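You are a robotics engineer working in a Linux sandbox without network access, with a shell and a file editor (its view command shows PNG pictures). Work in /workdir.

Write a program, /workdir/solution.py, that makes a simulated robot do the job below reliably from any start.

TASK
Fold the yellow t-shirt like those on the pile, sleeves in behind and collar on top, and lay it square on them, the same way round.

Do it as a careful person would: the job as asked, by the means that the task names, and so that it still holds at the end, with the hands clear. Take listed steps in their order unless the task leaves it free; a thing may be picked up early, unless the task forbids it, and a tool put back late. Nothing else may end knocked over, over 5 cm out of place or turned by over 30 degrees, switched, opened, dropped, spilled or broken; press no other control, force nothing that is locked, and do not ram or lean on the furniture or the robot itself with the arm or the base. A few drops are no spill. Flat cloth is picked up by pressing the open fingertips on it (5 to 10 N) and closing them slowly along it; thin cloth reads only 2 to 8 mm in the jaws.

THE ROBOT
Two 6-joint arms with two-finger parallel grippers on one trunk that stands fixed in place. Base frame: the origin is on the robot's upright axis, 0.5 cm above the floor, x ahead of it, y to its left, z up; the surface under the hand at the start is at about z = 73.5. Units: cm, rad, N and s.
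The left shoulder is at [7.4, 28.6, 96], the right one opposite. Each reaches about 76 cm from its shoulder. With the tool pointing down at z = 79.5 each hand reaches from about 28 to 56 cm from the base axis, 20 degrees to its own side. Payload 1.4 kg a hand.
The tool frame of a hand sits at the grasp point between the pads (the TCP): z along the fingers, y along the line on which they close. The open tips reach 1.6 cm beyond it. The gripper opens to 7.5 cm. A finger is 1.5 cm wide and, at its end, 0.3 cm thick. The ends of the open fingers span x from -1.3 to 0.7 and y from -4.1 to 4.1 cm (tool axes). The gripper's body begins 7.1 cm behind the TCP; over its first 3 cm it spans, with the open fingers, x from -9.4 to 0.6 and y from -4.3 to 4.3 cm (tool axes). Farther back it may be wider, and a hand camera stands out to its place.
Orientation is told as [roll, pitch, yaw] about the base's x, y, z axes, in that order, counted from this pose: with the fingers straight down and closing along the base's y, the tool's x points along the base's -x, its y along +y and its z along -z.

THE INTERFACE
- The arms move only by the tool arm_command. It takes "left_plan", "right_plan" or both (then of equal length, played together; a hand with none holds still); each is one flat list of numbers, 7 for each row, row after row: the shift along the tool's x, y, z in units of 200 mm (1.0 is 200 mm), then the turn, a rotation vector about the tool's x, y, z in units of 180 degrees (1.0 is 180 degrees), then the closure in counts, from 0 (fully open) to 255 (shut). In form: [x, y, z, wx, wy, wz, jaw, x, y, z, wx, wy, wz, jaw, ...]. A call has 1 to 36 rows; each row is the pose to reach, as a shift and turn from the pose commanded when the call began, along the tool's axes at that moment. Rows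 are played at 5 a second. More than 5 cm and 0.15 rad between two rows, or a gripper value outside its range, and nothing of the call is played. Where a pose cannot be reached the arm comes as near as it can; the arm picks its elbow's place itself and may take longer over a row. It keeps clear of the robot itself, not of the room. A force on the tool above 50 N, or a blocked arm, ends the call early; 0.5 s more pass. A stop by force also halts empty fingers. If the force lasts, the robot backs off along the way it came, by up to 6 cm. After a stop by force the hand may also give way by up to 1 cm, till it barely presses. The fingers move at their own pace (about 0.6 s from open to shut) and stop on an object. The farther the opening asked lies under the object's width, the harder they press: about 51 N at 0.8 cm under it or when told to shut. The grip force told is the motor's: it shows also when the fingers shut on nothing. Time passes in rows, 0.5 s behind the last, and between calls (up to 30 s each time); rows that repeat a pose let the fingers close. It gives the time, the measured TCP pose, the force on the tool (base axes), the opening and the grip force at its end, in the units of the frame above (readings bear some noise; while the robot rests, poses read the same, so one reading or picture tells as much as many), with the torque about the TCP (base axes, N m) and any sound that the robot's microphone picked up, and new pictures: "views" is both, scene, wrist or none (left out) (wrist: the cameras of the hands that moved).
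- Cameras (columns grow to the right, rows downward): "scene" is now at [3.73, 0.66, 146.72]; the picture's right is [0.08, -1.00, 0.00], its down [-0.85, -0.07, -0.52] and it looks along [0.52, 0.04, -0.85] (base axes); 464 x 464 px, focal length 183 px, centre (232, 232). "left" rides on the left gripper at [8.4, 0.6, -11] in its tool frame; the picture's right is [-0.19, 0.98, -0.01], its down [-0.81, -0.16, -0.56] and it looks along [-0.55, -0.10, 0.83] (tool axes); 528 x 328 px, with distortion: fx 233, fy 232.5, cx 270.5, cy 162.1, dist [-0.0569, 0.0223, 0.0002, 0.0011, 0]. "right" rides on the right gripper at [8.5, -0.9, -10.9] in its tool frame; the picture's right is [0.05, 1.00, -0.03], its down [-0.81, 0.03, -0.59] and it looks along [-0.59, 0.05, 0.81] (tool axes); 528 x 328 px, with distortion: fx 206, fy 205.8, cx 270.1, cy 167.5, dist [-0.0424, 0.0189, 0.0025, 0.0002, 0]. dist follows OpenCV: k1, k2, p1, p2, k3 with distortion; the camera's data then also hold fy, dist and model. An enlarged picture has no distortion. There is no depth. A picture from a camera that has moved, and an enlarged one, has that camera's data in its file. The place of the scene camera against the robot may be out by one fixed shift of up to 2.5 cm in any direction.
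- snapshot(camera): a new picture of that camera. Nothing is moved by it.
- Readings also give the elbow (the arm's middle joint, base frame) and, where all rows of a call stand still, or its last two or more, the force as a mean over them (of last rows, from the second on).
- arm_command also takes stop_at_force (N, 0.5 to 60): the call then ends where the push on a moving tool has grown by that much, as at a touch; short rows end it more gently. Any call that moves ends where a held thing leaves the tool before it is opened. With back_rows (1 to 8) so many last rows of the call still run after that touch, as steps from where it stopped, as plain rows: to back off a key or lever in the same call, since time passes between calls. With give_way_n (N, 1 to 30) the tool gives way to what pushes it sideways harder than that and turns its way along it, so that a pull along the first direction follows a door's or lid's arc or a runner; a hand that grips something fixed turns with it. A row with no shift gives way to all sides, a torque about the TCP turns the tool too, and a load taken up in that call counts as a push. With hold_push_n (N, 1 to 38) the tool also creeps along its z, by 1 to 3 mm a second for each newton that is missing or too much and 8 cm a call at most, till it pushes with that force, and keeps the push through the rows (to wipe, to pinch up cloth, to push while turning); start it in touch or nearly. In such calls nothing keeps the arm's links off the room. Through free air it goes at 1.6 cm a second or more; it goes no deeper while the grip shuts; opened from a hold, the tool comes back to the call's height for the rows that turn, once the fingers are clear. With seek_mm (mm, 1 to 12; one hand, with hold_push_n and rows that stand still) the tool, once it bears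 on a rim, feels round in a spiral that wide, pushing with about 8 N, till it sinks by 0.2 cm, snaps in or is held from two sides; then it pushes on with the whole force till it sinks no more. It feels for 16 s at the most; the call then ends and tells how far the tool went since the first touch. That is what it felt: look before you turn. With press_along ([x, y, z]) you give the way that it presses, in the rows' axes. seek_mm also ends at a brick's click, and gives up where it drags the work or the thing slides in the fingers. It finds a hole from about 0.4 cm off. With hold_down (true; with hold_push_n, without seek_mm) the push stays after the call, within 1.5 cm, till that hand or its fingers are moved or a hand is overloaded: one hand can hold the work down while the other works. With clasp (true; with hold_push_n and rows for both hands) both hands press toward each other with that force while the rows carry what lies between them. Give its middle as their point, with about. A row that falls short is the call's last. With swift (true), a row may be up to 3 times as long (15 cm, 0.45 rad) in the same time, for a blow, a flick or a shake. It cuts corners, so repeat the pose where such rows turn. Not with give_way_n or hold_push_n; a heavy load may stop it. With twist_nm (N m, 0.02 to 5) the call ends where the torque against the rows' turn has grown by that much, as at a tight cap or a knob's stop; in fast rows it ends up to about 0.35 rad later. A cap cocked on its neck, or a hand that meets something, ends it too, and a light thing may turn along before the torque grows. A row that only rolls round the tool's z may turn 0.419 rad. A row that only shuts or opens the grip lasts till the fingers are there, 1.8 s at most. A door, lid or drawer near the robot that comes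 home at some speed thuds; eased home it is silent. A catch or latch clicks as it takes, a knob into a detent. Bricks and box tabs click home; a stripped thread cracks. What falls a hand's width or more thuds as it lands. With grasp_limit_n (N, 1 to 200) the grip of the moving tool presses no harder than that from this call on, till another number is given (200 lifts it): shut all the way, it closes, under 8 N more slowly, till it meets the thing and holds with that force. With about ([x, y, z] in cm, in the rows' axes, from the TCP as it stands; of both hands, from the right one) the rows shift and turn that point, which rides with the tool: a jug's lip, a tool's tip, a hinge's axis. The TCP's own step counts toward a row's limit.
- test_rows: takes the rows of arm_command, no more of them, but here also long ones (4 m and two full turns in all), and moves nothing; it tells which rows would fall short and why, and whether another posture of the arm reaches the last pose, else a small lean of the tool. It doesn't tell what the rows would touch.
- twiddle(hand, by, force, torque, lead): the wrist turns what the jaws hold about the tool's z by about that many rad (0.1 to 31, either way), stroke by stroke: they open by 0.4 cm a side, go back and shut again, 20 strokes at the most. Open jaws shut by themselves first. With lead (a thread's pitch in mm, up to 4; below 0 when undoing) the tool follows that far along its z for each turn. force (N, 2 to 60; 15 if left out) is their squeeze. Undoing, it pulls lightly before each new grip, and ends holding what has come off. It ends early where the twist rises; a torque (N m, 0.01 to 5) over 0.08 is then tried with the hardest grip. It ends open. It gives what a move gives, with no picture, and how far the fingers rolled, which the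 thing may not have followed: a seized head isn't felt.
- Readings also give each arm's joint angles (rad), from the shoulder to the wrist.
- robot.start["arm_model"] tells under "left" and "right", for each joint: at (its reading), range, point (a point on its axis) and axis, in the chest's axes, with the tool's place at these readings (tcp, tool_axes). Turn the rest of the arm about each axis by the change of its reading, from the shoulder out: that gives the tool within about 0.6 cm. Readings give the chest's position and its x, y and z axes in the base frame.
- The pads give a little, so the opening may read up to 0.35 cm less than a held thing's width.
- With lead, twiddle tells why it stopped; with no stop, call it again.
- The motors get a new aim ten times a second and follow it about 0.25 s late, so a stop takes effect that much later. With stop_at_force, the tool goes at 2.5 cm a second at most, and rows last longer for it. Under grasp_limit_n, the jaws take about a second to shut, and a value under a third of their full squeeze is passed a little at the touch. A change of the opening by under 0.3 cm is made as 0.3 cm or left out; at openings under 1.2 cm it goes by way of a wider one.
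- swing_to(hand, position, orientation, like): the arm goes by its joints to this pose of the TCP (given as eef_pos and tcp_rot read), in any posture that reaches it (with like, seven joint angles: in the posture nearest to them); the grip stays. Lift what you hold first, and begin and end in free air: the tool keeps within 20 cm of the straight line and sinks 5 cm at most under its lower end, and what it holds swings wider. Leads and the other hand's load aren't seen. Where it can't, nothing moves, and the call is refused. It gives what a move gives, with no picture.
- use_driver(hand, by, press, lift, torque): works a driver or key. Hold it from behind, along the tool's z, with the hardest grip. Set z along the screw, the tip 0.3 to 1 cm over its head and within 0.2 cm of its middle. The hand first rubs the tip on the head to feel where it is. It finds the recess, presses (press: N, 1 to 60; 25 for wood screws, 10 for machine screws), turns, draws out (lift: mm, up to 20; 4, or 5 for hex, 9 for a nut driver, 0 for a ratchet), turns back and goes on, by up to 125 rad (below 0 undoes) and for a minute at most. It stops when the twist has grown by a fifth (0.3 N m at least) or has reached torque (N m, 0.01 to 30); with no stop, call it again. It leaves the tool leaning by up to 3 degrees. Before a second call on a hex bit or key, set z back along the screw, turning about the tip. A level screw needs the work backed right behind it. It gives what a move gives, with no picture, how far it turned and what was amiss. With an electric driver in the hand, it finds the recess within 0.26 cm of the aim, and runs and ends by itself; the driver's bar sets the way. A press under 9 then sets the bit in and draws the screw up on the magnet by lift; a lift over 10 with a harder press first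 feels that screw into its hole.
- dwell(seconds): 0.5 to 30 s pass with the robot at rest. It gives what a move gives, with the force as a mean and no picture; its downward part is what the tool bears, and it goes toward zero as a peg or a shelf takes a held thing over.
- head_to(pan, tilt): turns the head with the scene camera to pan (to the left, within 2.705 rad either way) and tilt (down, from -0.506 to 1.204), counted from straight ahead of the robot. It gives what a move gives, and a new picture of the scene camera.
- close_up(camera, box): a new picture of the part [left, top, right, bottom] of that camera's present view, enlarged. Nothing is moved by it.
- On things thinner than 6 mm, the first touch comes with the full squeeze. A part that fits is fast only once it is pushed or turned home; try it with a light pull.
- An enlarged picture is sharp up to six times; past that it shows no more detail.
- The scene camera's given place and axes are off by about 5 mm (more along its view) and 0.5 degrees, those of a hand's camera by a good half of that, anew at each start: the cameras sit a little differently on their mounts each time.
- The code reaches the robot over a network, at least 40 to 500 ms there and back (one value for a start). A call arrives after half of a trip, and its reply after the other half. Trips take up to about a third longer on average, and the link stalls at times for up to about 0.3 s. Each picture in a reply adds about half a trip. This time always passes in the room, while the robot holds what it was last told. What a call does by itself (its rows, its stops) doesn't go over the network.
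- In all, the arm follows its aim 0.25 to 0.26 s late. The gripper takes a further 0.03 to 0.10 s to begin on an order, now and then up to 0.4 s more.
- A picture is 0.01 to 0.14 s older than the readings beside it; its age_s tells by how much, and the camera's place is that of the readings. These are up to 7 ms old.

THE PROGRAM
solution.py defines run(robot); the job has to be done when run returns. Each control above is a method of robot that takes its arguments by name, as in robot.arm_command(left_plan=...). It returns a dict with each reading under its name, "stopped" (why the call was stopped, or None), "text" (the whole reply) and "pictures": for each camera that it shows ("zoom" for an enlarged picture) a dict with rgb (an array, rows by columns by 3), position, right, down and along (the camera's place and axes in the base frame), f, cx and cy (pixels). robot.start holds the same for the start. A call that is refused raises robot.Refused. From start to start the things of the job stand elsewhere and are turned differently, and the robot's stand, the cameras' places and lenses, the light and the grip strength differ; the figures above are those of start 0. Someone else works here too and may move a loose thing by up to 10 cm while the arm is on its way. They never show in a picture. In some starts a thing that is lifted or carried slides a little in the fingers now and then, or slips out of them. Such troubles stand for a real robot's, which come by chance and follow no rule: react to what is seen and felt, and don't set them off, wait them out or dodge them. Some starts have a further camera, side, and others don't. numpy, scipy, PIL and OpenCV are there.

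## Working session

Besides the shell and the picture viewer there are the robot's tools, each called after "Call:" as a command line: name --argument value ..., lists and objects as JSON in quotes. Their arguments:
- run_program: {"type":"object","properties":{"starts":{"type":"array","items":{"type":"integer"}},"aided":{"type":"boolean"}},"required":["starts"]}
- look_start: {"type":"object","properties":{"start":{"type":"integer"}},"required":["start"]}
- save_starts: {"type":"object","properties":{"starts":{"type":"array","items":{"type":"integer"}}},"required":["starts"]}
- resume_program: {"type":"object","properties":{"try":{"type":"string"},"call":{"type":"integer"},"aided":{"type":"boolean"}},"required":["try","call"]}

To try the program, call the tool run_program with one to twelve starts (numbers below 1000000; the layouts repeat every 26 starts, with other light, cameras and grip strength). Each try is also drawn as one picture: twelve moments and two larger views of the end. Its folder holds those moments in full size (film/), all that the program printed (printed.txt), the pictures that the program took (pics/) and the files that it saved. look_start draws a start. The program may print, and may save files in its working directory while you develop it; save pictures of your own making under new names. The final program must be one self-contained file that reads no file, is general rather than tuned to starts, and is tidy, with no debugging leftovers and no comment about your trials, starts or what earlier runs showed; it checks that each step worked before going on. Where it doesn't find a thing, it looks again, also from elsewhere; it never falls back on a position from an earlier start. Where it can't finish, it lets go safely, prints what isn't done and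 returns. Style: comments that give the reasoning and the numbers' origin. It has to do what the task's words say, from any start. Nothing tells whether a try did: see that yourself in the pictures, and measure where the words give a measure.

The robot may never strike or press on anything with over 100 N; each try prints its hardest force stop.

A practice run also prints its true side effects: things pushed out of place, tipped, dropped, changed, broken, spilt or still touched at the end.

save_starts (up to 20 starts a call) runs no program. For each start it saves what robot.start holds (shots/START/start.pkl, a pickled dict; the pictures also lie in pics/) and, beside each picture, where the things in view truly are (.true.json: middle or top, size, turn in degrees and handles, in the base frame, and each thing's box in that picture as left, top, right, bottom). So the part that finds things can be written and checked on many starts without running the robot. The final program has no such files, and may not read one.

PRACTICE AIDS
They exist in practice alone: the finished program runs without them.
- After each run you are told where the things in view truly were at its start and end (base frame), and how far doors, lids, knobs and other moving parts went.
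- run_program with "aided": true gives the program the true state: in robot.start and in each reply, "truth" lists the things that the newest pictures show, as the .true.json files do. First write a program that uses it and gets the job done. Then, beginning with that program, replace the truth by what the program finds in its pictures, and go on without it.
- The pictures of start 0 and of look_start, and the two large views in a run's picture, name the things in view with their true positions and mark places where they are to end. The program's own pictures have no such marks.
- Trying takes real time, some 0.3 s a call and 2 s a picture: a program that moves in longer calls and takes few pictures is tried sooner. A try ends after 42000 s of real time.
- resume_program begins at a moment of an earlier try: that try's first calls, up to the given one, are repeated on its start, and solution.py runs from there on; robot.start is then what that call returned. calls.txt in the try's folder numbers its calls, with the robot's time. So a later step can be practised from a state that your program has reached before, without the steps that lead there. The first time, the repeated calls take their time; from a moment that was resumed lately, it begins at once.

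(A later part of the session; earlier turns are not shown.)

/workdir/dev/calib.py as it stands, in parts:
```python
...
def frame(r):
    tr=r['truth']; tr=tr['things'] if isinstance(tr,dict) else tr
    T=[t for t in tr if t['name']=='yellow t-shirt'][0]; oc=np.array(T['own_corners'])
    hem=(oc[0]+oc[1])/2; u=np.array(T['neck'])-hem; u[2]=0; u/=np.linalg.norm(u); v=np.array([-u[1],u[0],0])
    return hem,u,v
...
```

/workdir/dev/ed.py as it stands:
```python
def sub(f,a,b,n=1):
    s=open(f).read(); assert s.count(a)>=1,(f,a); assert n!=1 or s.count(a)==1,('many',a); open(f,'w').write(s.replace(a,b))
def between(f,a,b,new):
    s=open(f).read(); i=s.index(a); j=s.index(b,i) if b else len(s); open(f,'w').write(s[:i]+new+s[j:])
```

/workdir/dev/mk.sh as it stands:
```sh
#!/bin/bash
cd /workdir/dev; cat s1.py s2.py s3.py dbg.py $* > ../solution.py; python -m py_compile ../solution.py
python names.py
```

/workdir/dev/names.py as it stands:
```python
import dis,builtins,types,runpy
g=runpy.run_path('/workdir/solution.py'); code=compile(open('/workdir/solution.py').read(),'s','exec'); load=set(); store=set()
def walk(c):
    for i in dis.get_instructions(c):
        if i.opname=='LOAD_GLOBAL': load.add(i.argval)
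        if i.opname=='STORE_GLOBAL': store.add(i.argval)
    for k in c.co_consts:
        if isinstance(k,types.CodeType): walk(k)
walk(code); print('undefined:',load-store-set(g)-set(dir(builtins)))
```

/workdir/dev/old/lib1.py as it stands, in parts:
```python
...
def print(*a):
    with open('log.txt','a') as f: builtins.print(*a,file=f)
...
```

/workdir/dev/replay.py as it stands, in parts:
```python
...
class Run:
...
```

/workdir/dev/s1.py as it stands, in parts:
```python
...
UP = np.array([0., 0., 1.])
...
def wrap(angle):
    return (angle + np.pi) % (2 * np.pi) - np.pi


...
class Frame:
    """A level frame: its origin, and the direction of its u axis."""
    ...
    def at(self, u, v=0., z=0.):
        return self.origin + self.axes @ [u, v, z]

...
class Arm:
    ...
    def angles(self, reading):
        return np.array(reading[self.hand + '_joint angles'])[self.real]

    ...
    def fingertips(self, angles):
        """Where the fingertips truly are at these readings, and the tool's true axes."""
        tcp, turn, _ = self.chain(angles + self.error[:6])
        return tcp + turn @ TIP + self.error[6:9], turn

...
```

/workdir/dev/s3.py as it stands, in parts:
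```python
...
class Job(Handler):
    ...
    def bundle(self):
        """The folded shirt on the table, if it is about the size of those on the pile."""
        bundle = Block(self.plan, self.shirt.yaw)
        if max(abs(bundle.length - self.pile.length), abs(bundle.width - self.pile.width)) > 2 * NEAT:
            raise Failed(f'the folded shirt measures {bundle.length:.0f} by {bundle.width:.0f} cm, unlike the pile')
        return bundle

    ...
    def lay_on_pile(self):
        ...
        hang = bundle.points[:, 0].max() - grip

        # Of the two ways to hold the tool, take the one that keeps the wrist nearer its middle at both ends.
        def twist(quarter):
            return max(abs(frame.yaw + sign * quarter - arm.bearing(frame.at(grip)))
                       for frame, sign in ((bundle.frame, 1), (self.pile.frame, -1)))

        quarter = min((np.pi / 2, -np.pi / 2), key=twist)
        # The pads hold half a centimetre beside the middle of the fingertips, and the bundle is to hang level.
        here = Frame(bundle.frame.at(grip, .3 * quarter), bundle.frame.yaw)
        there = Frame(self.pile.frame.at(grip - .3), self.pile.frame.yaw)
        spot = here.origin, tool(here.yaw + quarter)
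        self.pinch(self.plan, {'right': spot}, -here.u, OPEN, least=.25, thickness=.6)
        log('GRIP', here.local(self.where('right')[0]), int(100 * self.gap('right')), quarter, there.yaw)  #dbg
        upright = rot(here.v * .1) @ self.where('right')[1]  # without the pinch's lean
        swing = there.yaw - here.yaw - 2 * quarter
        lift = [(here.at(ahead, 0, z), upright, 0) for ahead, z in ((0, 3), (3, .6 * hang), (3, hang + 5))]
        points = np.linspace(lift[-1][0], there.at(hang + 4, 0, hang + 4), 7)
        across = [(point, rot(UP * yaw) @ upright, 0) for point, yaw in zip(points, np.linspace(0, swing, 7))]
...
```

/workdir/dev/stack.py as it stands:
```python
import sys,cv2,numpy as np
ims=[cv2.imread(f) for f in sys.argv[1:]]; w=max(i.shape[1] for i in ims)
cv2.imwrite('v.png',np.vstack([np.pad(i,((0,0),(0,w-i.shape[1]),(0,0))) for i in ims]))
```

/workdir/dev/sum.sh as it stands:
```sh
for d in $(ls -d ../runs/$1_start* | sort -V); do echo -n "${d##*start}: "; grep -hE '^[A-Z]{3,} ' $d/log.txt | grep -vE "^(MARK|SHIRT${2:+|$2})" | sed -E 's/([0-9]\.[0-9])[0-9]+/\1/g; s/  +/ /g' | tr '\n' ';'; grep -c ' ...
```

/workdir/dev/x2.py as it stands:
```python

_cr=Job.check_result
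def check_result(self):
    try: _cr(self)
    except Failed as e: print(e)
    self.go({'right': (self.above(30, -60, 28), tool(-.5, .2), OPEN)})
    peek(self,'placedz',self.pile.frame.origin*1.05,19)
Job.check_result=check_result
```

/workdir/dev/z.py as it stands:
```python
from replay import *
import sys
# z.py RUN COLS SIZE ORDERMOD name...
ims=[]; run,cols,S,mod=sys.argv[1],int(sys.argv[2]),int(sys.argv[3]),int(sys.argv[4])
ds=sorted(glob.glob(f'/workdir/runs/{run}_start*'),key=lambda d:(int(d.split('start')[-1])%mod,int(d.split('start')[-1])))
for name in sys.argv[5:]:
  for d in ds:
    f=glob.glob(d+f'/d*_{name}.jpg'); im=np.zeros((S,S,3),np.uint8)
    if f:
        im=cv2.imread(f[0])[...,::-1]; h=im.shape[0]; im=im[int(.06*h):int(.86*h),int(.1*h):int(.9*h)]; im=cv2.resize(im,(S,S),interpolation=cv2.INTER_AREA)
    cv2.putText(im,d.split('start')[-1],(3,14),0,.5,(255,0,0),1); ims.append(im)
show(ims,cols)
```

Call:
run_program --starts '[78,104,112,113,111,128,107,121,72,73,75,77]'

```text
start 78: the program ran to its end; ended at 320 s after 190 calls; force stops 0; side effects: none; picture: runs/036_start78/film.png
truly, at the start (base frame, cm): yellow t-shirt middle [49.4, -4.1, 73.7], its own corners (two of the hem, then the upper outer ends) [[29.2, 11.4, 73.6], [28.6, -18.7, 73.7], [59.1, -27.3, 73.8], [60.0, 18.7, 73.8]], the middle of its top edge [67.4, -4.4, 73.6], 100% lying open; folded teal t-shirt middle [29.6, -41.2, 76.4]; folded pink t-shirt middle [29.0, -40.7, 74.4]
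truly, at the end (base frame, cm): yellow t-shirt middle [29.3, -39.8, 77.8], its own corners (two of the hem, then the upper outer ends) [[38.4, -34.8, 77.1], [37.1, -44.3, 77.8], [30.0, -35.7, 77.6], [32.3, -45.2, 78.3]], the middle of its top edge [40.2, -39.5, 77.1], 28% lying open; folded teal t-shirt middle [29.6, -41.2, 76.0]; folded pink t-shirt middle [29.0, -40.7, 74.3]; table bell middle [50.6, -66.4, 78.4], turned 57.0 degrees
The shirt lies on the pile: its size is off by 1.4 cm, its edges by up to 1.9 cm, and cloth sticks out by up to 0.7 cm.

start 104: the program ran to its end; ended at 353 s after 190 calls; force stops 0; side effects: none; picture: runs/036_start104/film.png
truly, at the start (base frame, cm): yellow t-shirt middle [49.4, -4.1, 73.7], its own corners (two of the hem, then the upper outer ends) [[29.2, 11.4, 73.6], [28.6, -18.7, 73.7], [59.1, -27.3, 73.8], [60.0, 18.7, 73.8]], the middle of its top edge [67.4, -4.4, 73.6], 100% lying open; folded teal t-shirt middle [29.6, -41.2, 76.4]; folded pink t-shirt middle [29.0, -40.7, 74.4]
truly, at the end (base frame, cm): yellow t-shirt middle [28.9, -41.1, 77.6], its own corners (two of the hem, then the upper outer ends) [[38.0, -36.7, 77.4], [35.4, -47.0, 77.2], [28.8, -36.7, 77.2], [32.2, -46.6, 78.9]], the middle of its top edge [40.0, -42.3, 77.4], 29% lying open; folded teal t-shirt middle [29.5, -41.3, 75.8]; folded pink t-shirt middle [29.0, -40.7, 74.2]; table bell middle [50.6, -66.4, 78.4], turned 57.0 degrees
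The shirt lies on the pile: its size is off by 1.7 cm, its edges by up to 1.4 cm, and cloth sticks out by up to 1.2 cm.

start 112: the program ran to its end; ended at 320 s after 190 calls; force stops 0; side effects: none; picture: runs/036_start112/film.png
truly, at the start (base frame, cm): yellow t-shirt middle [42.4, -10.3, 73.5], its own corners (two of the hem, then the upper outer ends) [[21.3, 3.9, 73.5], [22.7, -26.2, 73.5], [53.6, -32.8, 73.6], [51.5, 13.2, 73.6]], the middle of its top edge [60.4, -9.5, 73.5], 100% lying open; folded teal t-shirt middle [24.2, -54.4, 76.2]; folded pink t-shirt middle [24.1, -53.6, 74.3]
truly, at the end (base frame, cm): yellow t-shirt middle [22.9, -53.5, 77.4], its own corners (two of the hem, then the upper outer ends) [[32.6, -57.8, 77.9], [25.8, -62.7, 77.6], [26.7, -50.3, 77.1], [21.3, -58.9, 77.9]], the middle of its top edge [30.1, -61.1, 77.2], 28% lying open; folded teal t-shirt middle [23.9, -54.4, 75.6]; folded pink t-shirt middle [24.0, -53.6, 74.1]
The shirt lies on the pile: its size is off by 0.8 cm, its edges by up to 0.8 cm, and cloth sticks out by up to 0.8 cm.

start 113: the program ran to its end; ended at 315 s after 191 calls; force stops 0; side effects: none; picture: runs/036_start113/film.png
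truly, at the start (base frame, cm): yellow t-shirt middle [45.2, 1.1, 73.8], its own corners (two of the hem, then the upper outer ends) [[31.0, 22.2, 73.8], [20.8, -6.1, 73.8], [46.9, -24.0, 73.9], [62.5, 19.3, 73.9]], the middle of its top edge [62.2, -5.0, 73.8], 100% lying open; folded teal t-shirt middle [27.6, -31.0, 76.5]; folded pink t-shirt middle [26.9, -30.6, 74.6]
truly, at the end (base frame, cm): yellow t-shirt middle [26.2, -32.0, 77.8], its own corners (two of the hem, then the upper outer ends) [[35.4, -25.9, 78.2], [35.9, -34.9, 78.1], [25.7, -27.7, 77.3], [29.6, -36.0, 78.3]], the middle of its top edge [36.5, -31.6, 77.8], 27% lying open; folded teal t-shirt middle [27.5, -31.3, 76.0]; folded pink t-shirt middle [26.8, -30.7, 74.4]; table bell middle [27.0, -59.7, 78.5], turned -37.0 degrees
The shirt lies on the pile: its size is off by 0.5 cm, its edges by up to 0.5 cm, and cloth sticks out by up to 0.8 cm.

start 111: the program ran to its end; ended at 404 s after 190 calls; force stops 0; side effects: none; picture: runs/036_start111/film.png
truly, at the start (base frame, cm): yellow t-shirt middle [44.9, 2.2, 74.8], its own corners (two of the hem, then the upper outer ends) [[20.3, 8.4, 74.8], [31.6, -19.5, 74.8], [63.0, -15.4, 74.9], [45.7, 27.3, 74.9]], the middle of its top edge [61.7, 8.9, 74.7], 100% lying open; folded teal t-shirt middle [44.0, -40.1, 77.5]; folded pink t-shirt middle [43.3, -40.6, 75.5]; tin pail middle [39.1, 51.4, 82.1], turned -142.0 degrees
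truly, at the end (base frame, cm): yellow t-shirt middle [43.5, -42.4, 78.9], its own corners (two of the hem, then the upper outer ends) [[41.6, -31.1, 80.2], [50.2, -35.6, 79.7], [41.2, -41.1, 78.1], [48.2, -40.1, 79.2]], the middle of its top edge [46.3, -32.4, 78.9], 29% lying open; folded teal t-shirt middle [43.9, -40.2, 77.1]; tin pail middle [39.1, 51.4, 82.1], turned -142.0 degrees; folded pink t-shirt middle [43.2, -40.6, 75.4]
The shirt lies on the pile: its size is off by 0.9 cm, its edges by up to 1.5 cm, and cloth sticks out by up to 1.1 cm.

start 128: the program ran to its end; ended at 372 s after 190 calls; force stops 0; side effects: none; picture: runs/036_start128/film.png
truly, at the start (base frame, cm): yellow t-shirt middle [46.7, 9.2, 74.1], its own corners (two of the hem, then the upper outer ends) [[24.6, 21.8, 74.0], [28.1, -8.1, 74.1], [59.4, -12.4, 74.1], [54.0, 33.3, 74.1]], the middle of its top edge [64.6, 11.3, 74.0], 100% lying open; folded teal t-shirt middle [48.5, -28.3, 76.7]; folded pink t-shirt middle [47.8, -28.8, 74.8]; starch packet middle [57.0, 58.4, 82.8], turned 146.0 degrees
truly, at the end (base frame, cm): yellow t-shirt middle [48.6, -29.0, 78.2], its own corners (two of the hem, then the upper outer ends) [[44.3, -18.7, 78.7], [53.0, -20.0, 78.2], [44.3, -28.4, 77.8], [52.9, -26.3, 78.4]], the middle of its top edge [49.6, -18.8, 78.3], 27% lying open; folded teal t-shirt middle [48.4, -28.3, 76.3]; folded pink t-shirt middle [47.8, -28.8, 74.6]; starch packet middle [57.0, 58.4, 82.8], turned 146.0 degrees
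The shirt lies on the pile: its size is off by 1.0 cm, its edges by up to 1.0 cm, and cloth sticks out by up to 0.8 cm.

start 107: the program ran to its end; ended at 328 s after 190 calls; force stops 0; side effects: none; picture: runs/036_start107/film.png
truly, at the start (base frame, cm): yellow t-shirt middle [46.9, 0.1, 74.3], its own corners (two of the hem, then the upper outer ends) [[25.7, 14.1, 74.2], [27.3, -16.0, 74.3], [58.2, -22.3, 74.4], [55.8, 23.7, 74.4]], the middle of its top edge [64.9, 1.1, 74.2], 100% lying open; folded teal t-shirt middle [33.7, -35.5, 77.0]; folded pink t-shirt middle [33.0, -36.0, 75.0]; table bell middle [30.4, 43.4, 79.0], turned 31.0 degrees
truly, at the end (base frame, cm): yellow t-shirt middle [33.9, -35.6, 78.2], its own corners (two of the hem, then the upper outer ends) [[31.0, -24.3, 78.4], [38.9, -29.7, 78.3], [32.7, -34.1, 77.6], [39.0, -34.0, 78.5]], the middle of its top edge [36.8, -25.2, 77.8], 28% lying open; folded teal t-shirt middle [33.6, -35.5, 76.5]; folded pink t-shirt middle [33.0, -36.0, 74.8]; table bell middle [30.4, 43.4, 79.0], turned 31.0 degrees
The shirt lies on the pile: its size is off by 1.0 cm, its edges by up to 1.5 cm, and cloth sticks out by up to 0.8 cm.

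start 121: the program ran to its end; ended at 377 s after 190 calls; force stops 0; side effects: none; picture: runs/036_start121/film.png
truly, at the start (base frame, cm): yellow t-shirt middle [45.7, -3.7, 74.6], its own corners (two of the hem, then the upper outer ends) [[23.0, 7.7, 74.5], [28.1, -22.0, 74.6], [59.5, -24.6, 74.6], [51.8, 20.7, 74.6]], the middle of its top edge [63.5, -0.6, 74.5], 100% lying open; folded teal t-shirt middle [43.3, -49.8, 77.3]; folded pink t-shirt middle [43.4, -49.0, 75.3]; table bell middle [36.2, 42.1, 79.2], turned 90.0 degrees
truly, at the end (base frame, cm): yellow t-shirt middle [42.2, -50.8, 78.5], its own corners (two of the hem, then the upper outer ends) [[53.0, -52.8, 78.8], [46.0, -58.6, 78.5], [45.2, -48.9, 78.3], [39.7, -56.1, 78.6]], the middle of its top edge [47.6, -59.2, 77.9], 27% lying open; table bell middle [36.2, 42.1, 79.2], turned 90.0 degrees; folded teal t-shirt middle [43.1, -49.9, 76.8]; folded pink t-shirt middle [43.4, -49.0, 75.1]; canning jar middle [54.7, 41.6, 80.6], turned -132.0 degrees; descaler canister middle [72.0, 40.0, 80.3], turned 119.0 degrees
The shirt lies on the pile: its size is off by 0.7 cm, its edges by up to 1.5 cm, and cloth sticks out by up to 0.7 cm.

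start 72: the program ran to its end; ended at 404 s after 224 calls; force stops 0; side effects: none; picture: runs/036_start72/film.png
truly, at the start (base frame, cm): yellow t-shirt middle [49.4, 0.7, 73.4], its own corners (two of the hem, then the upper outer ends) [[24.8, 7.1, 73.3], [36.0, -20.8, 73.4], [67.3, -16.9, 73.5], [50.3, 25.9, 73.5]], the middle of its top edge [66.2, 7.4, 73.3], 100% lying open; folded teal t-shirt middle [40.8, -45.6, 76.1]; folded pink t-shirt middle [41.0, -44.8, 74.1]; table bell middle [39.1, 45.2, 78.1], turned -110.0 degrees
truly, at the end (base frame, cm): yellow t-shirt middle [38.5, -44.6, 77.2], its own corners (two of the hem, then the upper outer ends) [[49.6, -46.0, 78.3], [41.9, -53.3, 77.6], [40.9, -42.1, 76.3], [36.5, -50.3, 77.5]], the middle of its top edge [44.1, -53.5, 76.9], 30% lying open; table bell middle [39.1, 45.2, 78.1], turned -110.0 degrees; folded teal t-shirt middle [40.6, -45.5, 75.5]; folded pink t-shirt middle [40.9, -44.8, 73.9]
Looking again: exercise: pile.
The shirt lies on the pile: its size is off by 1.5 cm, its edges by up to 1.7 cm, and cloth sticks out by up to 0.8 cm.

start 73: the program ran to its end; ended at 340 s after 209 calls; force stops 0; side effects: none; picture: runs/036_start73/film.png
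truly, at the start (base frame, cm): yellow t-shirt middle [43.2, 0.5, 74.1], its own corners (two of the hem, then the upper outer ends) [[21.5, 13.8, 74.0], [24.1, -16.2, 74.1], [55.3, -21.5, 74.2], [51.3, 24.3, 74.2]], the middle of its top edge [61.2, 2.1, 74.0], 100% lying open; folded teal t-shirt middle [38.0, -41.9, 76.8]; folded pink t-shirt middle [37.6, -41.2, 74.8]
truly, at the end (base frame, cm): yellow t-shirt middle [35.5, -41.9, 78.0], its own corners (two of the hem, then the upper outer ends) [[45.8, -41.9, 78.3], [43.7, -47.3, 78.4], [36.5, -37.6, 77.5], [36.3, -47.6, 78.7]], the middle of its top edge [45.1, -45.0, 78.4], 27% lying open; folded teal t-shirt middle [37.8, -41.9, 76.2]; folded pink t-shirt middle [37.5, -41.2, 74.6]
Looking again: exercise: slip.
The shirt lies on the pile: its size is off by 0.4 cm, its edges by up to 1.3 cm, and cloth sticks out by up to 0.8 cm.

start 75: the program ran to its end; ended at 364 s after 220 calls; force stops 0; side effects: none; picture: runs/036_start75/film.png
truly, at the start (base frame, cm): yellow t-shirt middle [41.5, 1.6, 75.1], its own corners (two of the hem, then the upper outer ends) [[24.1, 20.1, 75.1], [18.6, -9.5, 75.2], [47.3, -22.9, 75.2], [55.6, 22.4, 75.2]], the middle of its top edge [59.2, -1.7, 75.1], 100% lying open; folded teal t-shirt middle [38.7, -44.4, 77.8]; folded pink t-shirt middle [37.8, -44.2, 75.9]; round canister middle [40.1, 46.8, 79.9], turned -87.0 degrees
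truly, at the end (base frame, cm): yellow t-shirt middle [37.8, -45.3, 79.2], its own corners (two of the hem, then the upper outer ends) [[45.4, -37.3, 78.9], [45.1, -46.0, 78.3], [37.9, -46.8, 79.2], [42.2, -47.8, 80.1]], the middle of its top edge [46.0, -39.3, 79.1], 28% lying open; round canister middle [40.1, 46.8, 79.9], turned -87.0 degrees; folded teal t-shirt middle [38.6, -44.4, 77.4]; folded pink t-shirt middle [37.8, -44.2, 75.7]
Looking again: exercise: slip.
The shirt lies on the pile: its size is off by 1.4 cm, its edges by up to 1.0 cm, and cloth sticks out by up to 0.8 cm.

start 77: the program ran to its end; ended at 409 s after 209 calls; force stops 0; side effects: none; picture: runs/036_start77/film.png
truly, at the start (base frame, cm): yellow t-shirt middle [43.6, -3.0, 75.2], its own corners (two of the hem, then the upper outer ends) [[21.4, 9.5, 75.1], [25.0, -20.4, 75.2], [56.4, -24.6, 75.2], [50.8, 21.1, 75.2]], the middle of its top edge [61.5, -0.8, 75.1], 100% lying open; folded teal t-shirt middle [38.7, -41.8, 77.9]; folded pink t-shirt middle [38.2, -41.2, 75.9]
truly, at the end (base frame, cm): yellow t-shirt middle [36.7, -41.8, 79.3], its own corners (two of the hem, then the upper outer ends) [[48.5, -37.5, 80.1], [45.4, -45.6, 79.6], [38.4, -39.8, 78.6], [38.1, -46.7, 79.5]], the middle of its top edge [46.3, -42.4, 79.7], 28% lying open; folded teal t-shirt middle [38.6, -41.8, 77.5]; folded pink t-shirt middle [38.1, -41.2, 75.8]; table bell middle [37.3, -70.1, 79.8], turned -180.0 degrees
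Looking again: exercise: slip.
The shirt lies on the pile: its size is off by 1.2 cm, its edges by up to 1.2 cm, and cloth sticks out by up to 1.4 cm.
```

```bash
cd /workdir/dev; python fin.py 036 placed 1; cp v.png a.png; python z.py 036 6 216 1 placedz; python stack.py a.png v.png; ./sum.sh 036 'PILE|EDGES|WIDTH'
```

```text
 72 size +1.6 +1.2 off -0.9 -1.1 yaw +10 stick 0.8 0.4 fill 0.89 over +2.4 +2.2 +0.9 +0.6
 73 size +0.5 -0.3 off -1.1 -0.4 yaw  +2 stick 0.8 0.2 fill 0.90 over +1.8 +0.6 -0.2 -0.5
 75 size +0.8 +1.4 off +0.1 +0.3 yaw  +1 stick 0.7 0.7 fill 0.85 over +0.3 +1.1 +1.1 +1.4
 77 size +0.5 +1.0 off -0.9 +0.1 yaw  -2 stick 1.4 0.2 fill 0.90 over +1.5 +0.7 +0.8 +0.8
 78 size +1.4 +0.5 off +1.1 +1.6 yaw  -2 stick 0.7 0.1 fill 0.90 over +0.1 -1.3 +2.6 +2.1
104 size +1.6 +0.1 off +0.5 +0.5 yaw  -2 stick 1.2 0.4 fill 0.88 over +0.7 -0.4 +2.7 +1.3
107 size +1.1 +0.6 off +1.0 -0.0 yaw  -4 stick 0.8 0.4 fill 0.88 over -0.0 +0.5 +2.6 +1.0
111 size +0.9 +0.2 off -1.0 -0.2 yaw  -1 stick 1.1 0.3 fill 0.89 over +1.6 +0.6 +0.5 +0.1
112 size +0.9 +0.1 off -0.4 +0.0 yaw  -2 stick 0.8 0.1 fill 0.92 over +1.0 +0.3 +1.0 +0.4
113 size +0.4 +0.1 off -0.2 -0.5 yaw  -0 stick 0.8 0.2 fill 0.90 over +0.7 +0.7 +0.8 -0.2
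121 size +0.4 +0.6 off +1.1 -1.1 yaw +10 stick 0.8 0.2 fill 0.90 over -0.4 +2.0 +2.5 +0.2
128 size +1.0 -0.1 off +0.5 +0.2 yaw  +1 stick 0.8 0.1 fill 0.91 over +0.1 -0.1 +2.0 +0.4
72: BUNDLE 18.8 17.5 3.0;GRIP [-1.2 -0.1 -0.1] 88 -1.5 -1.0;AGAIN lay_on_pile exercise: pile;BUNDLE 18.2 16.8 6.6;GRIP [-2. -0.2 -0.1] 109 -1.5 -1.0;0
73: AGAIN fold_in_half exercise: slip;BUNDLE 18.8 17.1 1.5;GRIP [-2.3 -0.4 0.3] 120 1.5 -0.2;0
75: RETRY {'right': 24};BUNDLE 19.0 18.6 3.6;GRIP [-1.4 0. -0.8] 83 1.5 0.5;AGAIN lay_on_pile exercise: slip;BUNDLE 18.3 18.3 1.4;GRIP [-1.8 -0. -0.8] 83 1.5 0.5;0
77: AGAIN fold_second_side exercise: slip;BUNDLE 19.4 17.7 3.4;GRIP [-1.5 -0. -0.4] 90 1.5 -0.0;0
78: BUNDLE 18.1 16.9 7.3;GRIP [-1.1 -0.1 0. ] 85 1.5 0.0;0
104: BUNDLE 18.8 16.6 3.4;GRIP [-1.2 -0.1 0.4] 79 1.5 0.0;0
107: BUNDLE 18.3 18.0 3.4;GRIP [-1.2 -0.1 -0.1] 79 1.5 1.3;0
111: BUNDLE 18.7 17.9 5.1;GRIP [-1.1 0.1 0. ] 94 1.5 1.3;0
112: BUNDLE 18.7 16.9 1.9;GRIP [-1.3 0. -0.2] 95 1.5 -0.7;0
113: BUNDLE 18.6 17.2 1.3;GRIP [-1.4 -0.1 -0.4] 90 1.5 0.1;0
121: BUNDLE 18.7 16.6 7.4;GRIP [-0.5 -0.3 -0.4] 90 -1.5 -1.0;0
128: BUNDLE 18.9 16.9 -2.3;GRIP [-1.7 -0.1 -0.5] 89 1.5 1.4;0
```

View /workdir/dev/v.png

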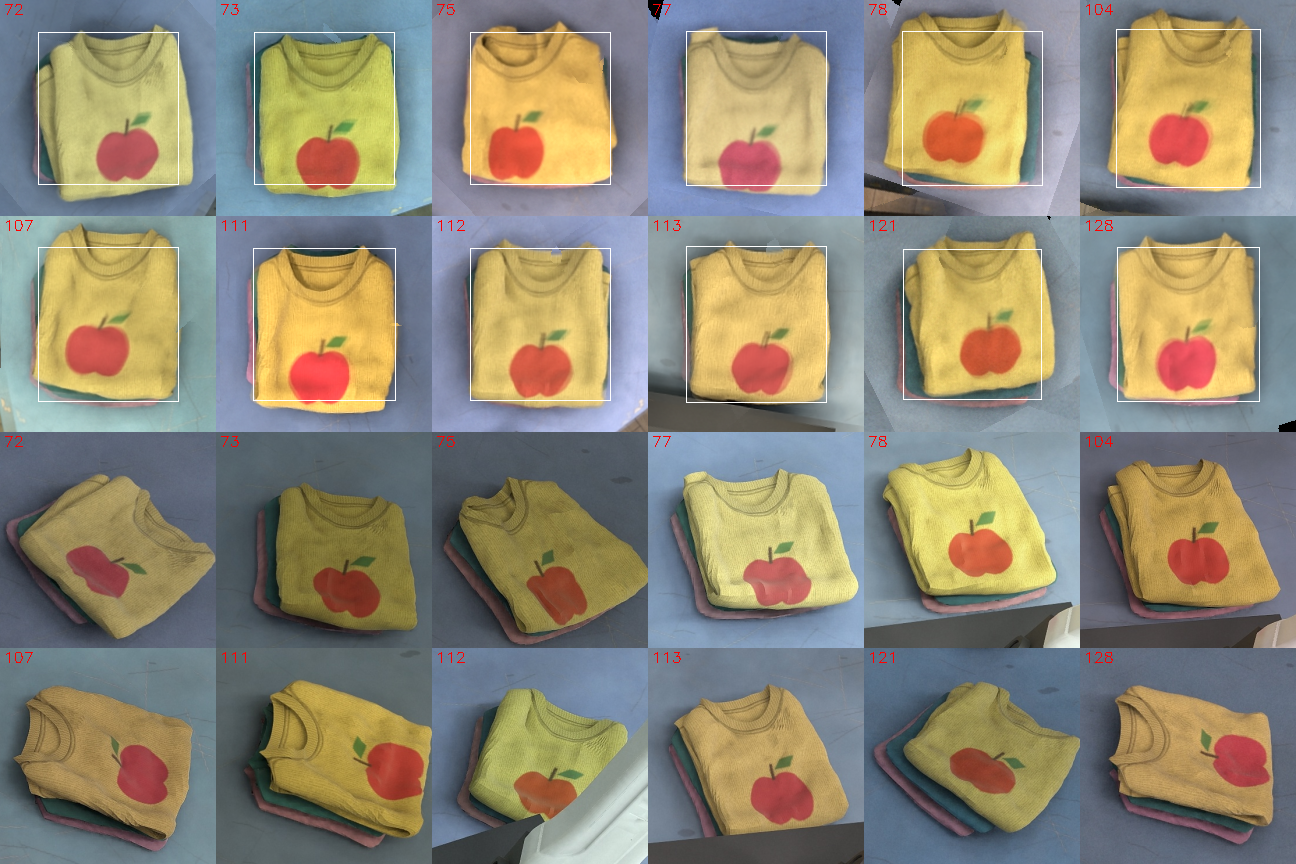

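```bash
cd /workdir/dev && cat fin.py; for r in 028 032 033 035 036; do python fin.py $r placed 1 2>/dev/null | while read s rest; do g=$(grep -h GRIP ../runs/${r}_start$s/log.txt | tail -1 | sed -E 's/([0-9]\.[0-9][0-9])[0-9]+/\1/g; s/  +/ /g'); echo "$r $s L$((s%26)) $(echo $rest | cut -d' ' -f4-8) $g"; done; done | awk '{print $NF, $0}' | sort -n | cut -d' ' -f2-
```

```text
# fin.py RUN[,RUN] [name] [MOD]: final shirts in the pile's frame (collar up), with measures
from replay import *
import sys
name=sys.argv[2] if len(sys.argv)>2 else 'placed'; mod=int(sys.argv[3]) if len(sys.argv)>3 else 1
ims=[]
for run in sys.argv[1].split(','):
  for d in sorted(glob.glob(f'/workdir/runs/{run}_start*'),key=lambda d:(int(d.split('start')[-1])%mod,int(d.split('start')[-1]))):
    s=d.split('start')[-1]
    try:
        r=Run(d.split('/')[-1]); line=[l for l in open(d+'/log.txt') if l.startswith('PILE')][-1]; c=np.array(line.split('[')[1].split(']')[0].split(),float)
        plan=Plan(r.before('pile',3,-1),c,22,'pile')
        b=min((Block(plan,a) for a in(0,.8)),key=lambda b:np.ptp(b.points[:,:2],axis=0).prod()); P=Block(plan,wrap(b.frame.yaw+collar_scores(plan,b).argmax()*np.pi/2)); F=P.frame
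        views=r.before(name,3,-1); plan=Plan(views,F.at(0,0,1.5),22); B=Block(plan,F.yaw)
    except Exception as e: print(s,repr(e)); ims.append(np.zeros((216,216,3),np.uint8)); continue
    out=(np.abs(B.points[:,:2]).max(0)-[B.length/2,B.width/2]); L=F.local(plan.inside)[:,:2]
    over=np.r_[-L.min(0),L.max(0)]-np.tile([P.length/2,P.width/2],2)
    print(s.rjust(3),'size %+.1f %+.1f'%(B.length-P.length,B.width-P.width),'off %+.1f %+.1f'%tuple(F.local(B.frame.origin)[:2]),'yaw %+3.0f'%np.degrees(wrap(B.frame.yaw-F.yaw)),'stick %.1f %.1f'%tuple(out),'fill %.2f'%(plan.area/np.ptp(B.points[:,:2],axis=0).prod()),'over %+.1f %+.1f %+.1f %+.1f'%tuple(over))
    t=np.arange(13.5,-13.5,-.125); G=F.at(0,0,1.8)+np.dstack([*np.meshgrid(t,t,indexing='ij'),np.zeros((len(t),)*2)])@F.axes.T
    num=0; den=1e-9
    for v in views:
        w=(v.sample(v.clear,G)>.99)/np.linalg.norm(G-v.camera()[0],axis=2)**24*35.**24; num=num+v.sample(v.rgb,G)*w[...,None]; den=den+w
    im=num/den[...,None]; im=np.uint8(np.clip(im*200/np.percentile(im[...,1],90),0,255)).copy()
    q=lambda u,v:(int(round((13.5-v)*8)),int(round((13.5-u)*8)))
    cv2.rectangle(im,q(P.length/2+.4,P.width/2+.4),q(-P.length/2-.4,-P.width/2-.4),(255,255,255),1); cv2.putText(im,s,(3,14),0,.5,(255,0,0),1); ims.append(im)
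show(ims,6)
035 72 L20 off -0.3 -0.9 yaw +12 GRIP [-1. 0.1 0.1] 88 -1.57 -1.00
036 121 L17 off +1.1 -1.1 yaw +10 GRIP [-0.5 -0.3 -0.4] 90 -1.57 -1.00
036 72 L20 off -0.9 -1.1 yaw +10 GRIP [-2. -0.2 -0.1] 109 -1.57 -1.00
032 69 L17 off -0.4 -0.5 yaw +2 GRIP [-1.5 -0. -0.1] 87 1.57 -0.99
033 69 L17 off -0.2 -0.7 yaw +6 GRIP [-1.7 0.1 -0. ] 89 1.57 -0.99
028 8 L8 off -0.8 +1.8 yaw -4 GRIP [-1.5 -0.1 -0.4] 84 1.57 -0.74
033 60 L8 off -1.0 -0.9 yaw -2 GRIP [-0.6 -0.1 -0.1] 108 1.57 -0.74
033 8 L8 off +0.4 -0.7 yaw +3 GRIP [-1.7 -0.2 -0.5] 96 1.57 -0.74
036 112 L8 off -0.4 +0.0 yaw -2 GRIP [-1.3 0. -0.2] 95 1.57 -0.74
032 60 L8 off +0.3 +0.8 yaw -5 GRIP [-1.4 -0.2 -2.2] 96 1.57 -0.71
028 2 L2 off -1.0 -1.3 yaw +1 GRIP [-1.6 -0.3 -0.9] 86 1.57 -0.51
035 80 L2 off -0.3 -0.6 yaw +2 GRIP [-1.7 -0.3 -0.8] 90 1.57 -0.51
035 79 L1 off -0.0 +0.1 yaw +2 GRIP [-1.3 0. -0.3] 91 1.57 -0.47
028 1 L1 off -1.2 +0.3 yaw +5 GRIP [-2. -0.1 -0.7] 82 1.57 -0.46
033 11 L11 off -0.6 -0.4 yaw -1 GRIP [-0.1 -0.1 -0.2] 85 1.57 -0.44
028 11 L11 off -1.5 -1.7 yaw -4 GRIP [-1.6 -0.1 -0.3] 81 1.57 -0.43
035 73 L21 off -1.3 -0.4 yaw +4 GRIP [-2.4 0.3 0.7] 118 1.57 -0.30
036 73 L21 off -1.1 -0.4 yaw +2 GRIP [-2.3 -0.4 0.3] 120 1.57 -0.28
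033 15 L15 off -1.0 -0.9 yaw +3 GRIP [-1.3 -0.1 -0.4] 92 1.57 -0.10
028 15 L15 off -0.0 +0.2 yaw +3 GRIP [-1.3 0.7 -0.2] 84 1.57 -0.09
032 62 L10 off -0.4 +0.2 yaw +2 GRIP [-1.3 -0.1 -0.4] 90 1.57 -0.05
035 77 L25 off -0.5 -0.1 yaw -1 GRIP [-1.1 0.1 -0.1] 109 1.57 -0.05
036 77 L25 off -0.9 +0.1 yaw -2 GRIP [-1.5 -0. -0.4] 90 1.57 -0.05
032 68 L16 off +0.2 -0.7 yaw -4 GRIP [-1.5 -0.3 -0.4] 92 1.57 -0.02
028 6 L6 off -0.3 -0.5 yaw +4 GRIP [-1.1 0.2 -0.2] 87 1.57 -0.00
035 84 L6 off +0.2 -0.3 yaw -4 GRIP [-1.3 -0.2 -0.2] 86 1.57 -0.00
036 104 L0 off +0.5 +0.5 yaw -2 GRIP [-1.2 -0.1 0.4] 79 1.57 0.01
028 0 L0 off -0.9 +0.7 yaw -4 GRIP [-1.2 -0.2 0.5] 90 1.57 0.03
033 0 L0 off -1.3 +0.8 yaw -4 GRIP [0. 0.2 0.5] 94 1.57 0.03
033 52 L0 off +0.4 +0.2 yaw -3 GRIP [-1.2 -0.2 0.2] 84 1.57 0.03
032 52 L0 off +1.0 +2.2 yaw +0 GRIP [-1.4 -0.1 -0.7] 84 1.57 0.04
035 78 L0 off +1.6 +1.2 yaw -8 GRIP [-1.6 -0.1 -0.7] 70 1.57 0.04
036 78 L0 off +1.1 +1.6 yaw -2 GRIP [-1.1 -0.1 0. ] 85 1.57 0.04
028 5 L5 off +0.1 -0.6 yaw +2 GRIP [-1.7 -0.2 0.4] 83 1.57 0.06
035 83 L5 off -0.9 -0.7 yaw -0 GRIP [-2.4 -0. 0.1] 101 1.57 0.07
028 9 L9 off +0.4 -0.3 yaw +6 GRIP [-1.6 -0.2 -0.5] 85 1.57 0.14
033 9 L9 off -0.4 -0.8 yaw +2 GRIP [-0.6 -0.2 -0.6] 85 1.57 0.14
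036 113 L9 off -0.2 -0.5 yaw -0 GRIP [-1.4 -0.1 -0.4] 90 1.57 0.14
032 61 L9 off -0.9 -0.3 yaw +3 GRIP [-1.5 -0.1 -0.7] 90 1.57 0.15
033 61 L9 off -0.5 -0.2 yaw +1 GRIP [-1.2 0.1 -0.7] 91 1.57 0.15
032 65 L13 off +0.5 -0.4 yaw +2 GRIP [-1.7 -1.1 0.4] 88 1.57 0.27
028 14 L14 off -0.8 -1.3 yaw +2 GRIP [-1.4 -0.1 -0.4] 90 1.57 0.42
035 75 L23 off +0.7 -0.0 yaw -3 GRIP [-1.2 -0.1 -0.7] 90 1.57 0.52
036 75 L23 off +0.1 +0.3 yaw +1 GRIP [-1.8 -0. -0.8] 83 1.57 0.53
032 71 L19 off -1.1 -0.1 yaw +2 GRIP [-1.3 -0.1 -0.2] 97 1.57 0.66
035 74 L22 off +1.2 +0.9 yaw +2 GRIP [-1. -0.2 -0.1] 81 1.57 0.78
032 56 L4 off +0.5 -0.0 yaw -5 GRIP [-1.2 -0.1 -0.2] 82 1.57 0.80
028 12 L12 off -0.2 +0.5 yaw +5 GRIP [-1.3 -0.1 0.2] 86 1.57 1.17
035 59 L7 off -1.1 +0.0 yaw +1 GRIP [-1.4 -0.1 -0.1] 101 1.57 1.31
035 85 L7 off -0.9 -0.3 yaw -1 GRIP [-1.5 -0.2 0. ] 99 1.57 1.31
032 59 L7 off -2.1 -0.3 yaw +6 GRIP [-1.6 -0.2 -0.4] 98 1.57 1.32
033 59 L7 off -2.8 -0.3 yaw -2 GRIP [-0.5 -0. -0.3] 96 1.57 1.32
036 111 L7 off -1.0 -0.2 yaw -1 GRIP [-1.1 0.1 0. ] 94 1.57 1.32
028 3 L3 off -0.7 +0.5 yaw +3 GRIP [-1.4 -0.2 -0.1] 66 1.57 1.37
033 3 L3 off -0.5 -0.3 yaw -6 GRIP [-1.7 -0.3 -0.1] 94 1.57 1.39
036 107 L3 off +1.0 -0.0 yaw -4 GRIP [-1.2 -0.1 -0.1] 79 1.57 1.39
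032 76 L24 off +1.7 +0.3 yaw +7 GRIP [-1.2 0. -0.1] 77 1.57 1.47
033 76 L24 off +1.0 -0.3 yaw -1 GRIP [-0.4 0.1 -0.1] 84 1.57 1.48
036 128 L24 off +0.5 +0.2 yaw +1 GRIP [-1.7 -0.1 -0.5] 89 1.57 1.49
032 70 L18 off -0.3 -0.8 yaw -4 GRIP [-1.3 -0.2 -0.1] 86 1.57 1.56
```

```bash
cd /workdir/dev && cat > yw.py <<'E'
from replay import *
import sys
for name in sys.argv[1:]:
    r=Run(name); a=r.arm['right']; g=[l for l in open(r.d+'log.txt') if l.startswith('GRIP')][-1].split(); q,ty=float(g[-2]),float(g[-1])
    by=np.radians(float([l for l in open(r.d+'log.txt') if l.startswith('BUNDLE')][-1].split()[-1]))
    i=[k for k,x in enumerate(r.rec) if x['tag']=='lay_on_pile/pinch'][-1]
    print(name,round(q,1),round(ty,2))
    for k,x in enumerate([x for x in r.rec[i:i+9] if x['call']=='arm_command'][:5]):
        p,R=a.fingertips(a.angles(x)); d=-R[:,0]; yaw=np.arctan2(d[1],d[0])
        print('  ',x['tag'].ljust(22),(p-UP*r.table).round(1),'yaw err',round(np.degrees(wrap(yaw-(by+q if k<2 else ty-q)))),'x tilt',round(np.degrees(d[2])),a.angles(x).round(2))
print(a.range.T)
E
python yw.py 036_start121 035_start72 033_start69 036_start113
```

```text
036_start121 -1.6 -1.0
   lay_on_pile/pinch      [52.6  0.3  0.6] yaw err 0 x tilt 1 [0.53 1.25 0.7  1.07 1.58 1.97]
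   haul/haul              [55.5  0.7 17.1] yaw err -1 x tilt -6 [0.5  1.04 0.5  1.26 1.54 1.98]
   haul/haul              [ 48.8 -62.4  20.2] yaw err 1 x tilt 6 [-0.57  0.98  0.46  1.36  1.54 -1.15]
   lay_on_pile/lay_down   [ 40.5 -48.8   7.9] yaw err 1 x tilt 2 [-0.24  0.32  2.24  0.02  1.92 -0.92]
   lay_on_pile/lay_down   [ 37.4 -44.7  13.3] yaw err 1 x tilt 0 [-0.12  0.07  2.29  0.29  1.98 -0.81]
035_start72 -1.6 -1.0
   lay_on_pile/pinch      [52.   0.6  1.1] yaw err 5 x tilt 0 [0.52 1.35 0.55 1.22 1.54 2.  ]
   lay_on_pile/haul       [55.5  0.3 17.8] yaw err 4 x tilt -9 [0.47 1.1  0.44 1.35 1.48 2.  ]
   lay_on_pile/haul       [ 47.2 -58.1  20.2] yaw err 5 x tilt 2 [-0.5   0.95  0.59  1.47  1.56 -1.15]
   lay_on_pile/lay        [ 38.4 -44.5   8. ] yaw err 4 x tilt -3 [-0.1   0.36  2.29  0.12  2.   -0.85]
   lay_on_pile/lay        [ 35.5 -40.3  13.4] yaw err 4 x tilt -4 [ 0.05  0.13  2.3   0.43  2.07 -0.7 ]
033_start69 1.6 -1.0
   lay_on_pile/pinch      [53.5  2.1  1. ] yaw err 3 x tilt 7 [ 0.66  1.36  0.48  0.99  1.57 -0.96]
   lay_on_pile/haul       [57.6  1.9 18.6] yaw err 8 x tilt 17 [ 0.6   1.06  0.46  1.03  1.5  -1.04]
   lay_on_pile/haul       [ 48.8 -61.7  19.8] yaw err 3 x tilt 2 [-0.69  0.91  0.61  1.39  1.61  1.82]
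   lay_on_pile/lay        [ 40.  -48.6   8. ] yaw err 3 x tilt 7 [-0.44  0.21  2.29  0.22  1.85  1.98]
   lay_on_pile/lay        [ 37.1 -44.5  13.3] yaw err 7 x tilt 6 [-0.38 -0.08  2.35  0.44  1.84  1.99]
036_start113 1.6 0.15
   lay_on_pile/pinch      [51.2  0.7  0.6] yaw err 1 x tilt 2 [ 0.67  1.39  0.47  1.13  1.57 -0.93]
   haul/haul              [55.   0.8 16.8] yaw err 5 x tilt 12 [ 0.62  1.09  0.44  1.2   1.51 -1.02]
   haul/haul              [ 39.8 -30.   19. ] yaw err 3 x tilt 2 [-0.09  0.32  1.6   1.24  1.57  1.3 ]
   lay_on_pile/lay_down   [ 24.4 -32.3   7.6] yaw err 0 x tilt -2 [-0.36 -0.04  2.55  0.64  1.48  1.06]
   lay_on_pile/lay_down   [ 20.7 -33.3  14.1] yaw err -1 x tilt -1 [-0.48 -0.35  2.48  1.    1.5   0.96]
[[-2.58 -1.54  0.03 -1.54  0.03 -2.06]
 [ 3.02  2.06  3.05  1.54  3.11  2.06]]
```

```bash
cd /workdir/dev && python - <<'E'
from ed import *
sub('s3.py','''        # The pads hold half a centimetre beside the middle of the fingertips, and the bundle is to hang level.
        here = Frame(bundle.frame.at(grip, .3 * quarter), bundle.frame.yaw)
''','''        # The two sides are not folded alike: the bundle hangs straight from half a centimetre left of its middle.
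        here = Frame(bundle.frame.at(grip, .5), bundle.frame.yaw)
''')
E
./mk.sh x2.py
```

```text
undefined: set()
```

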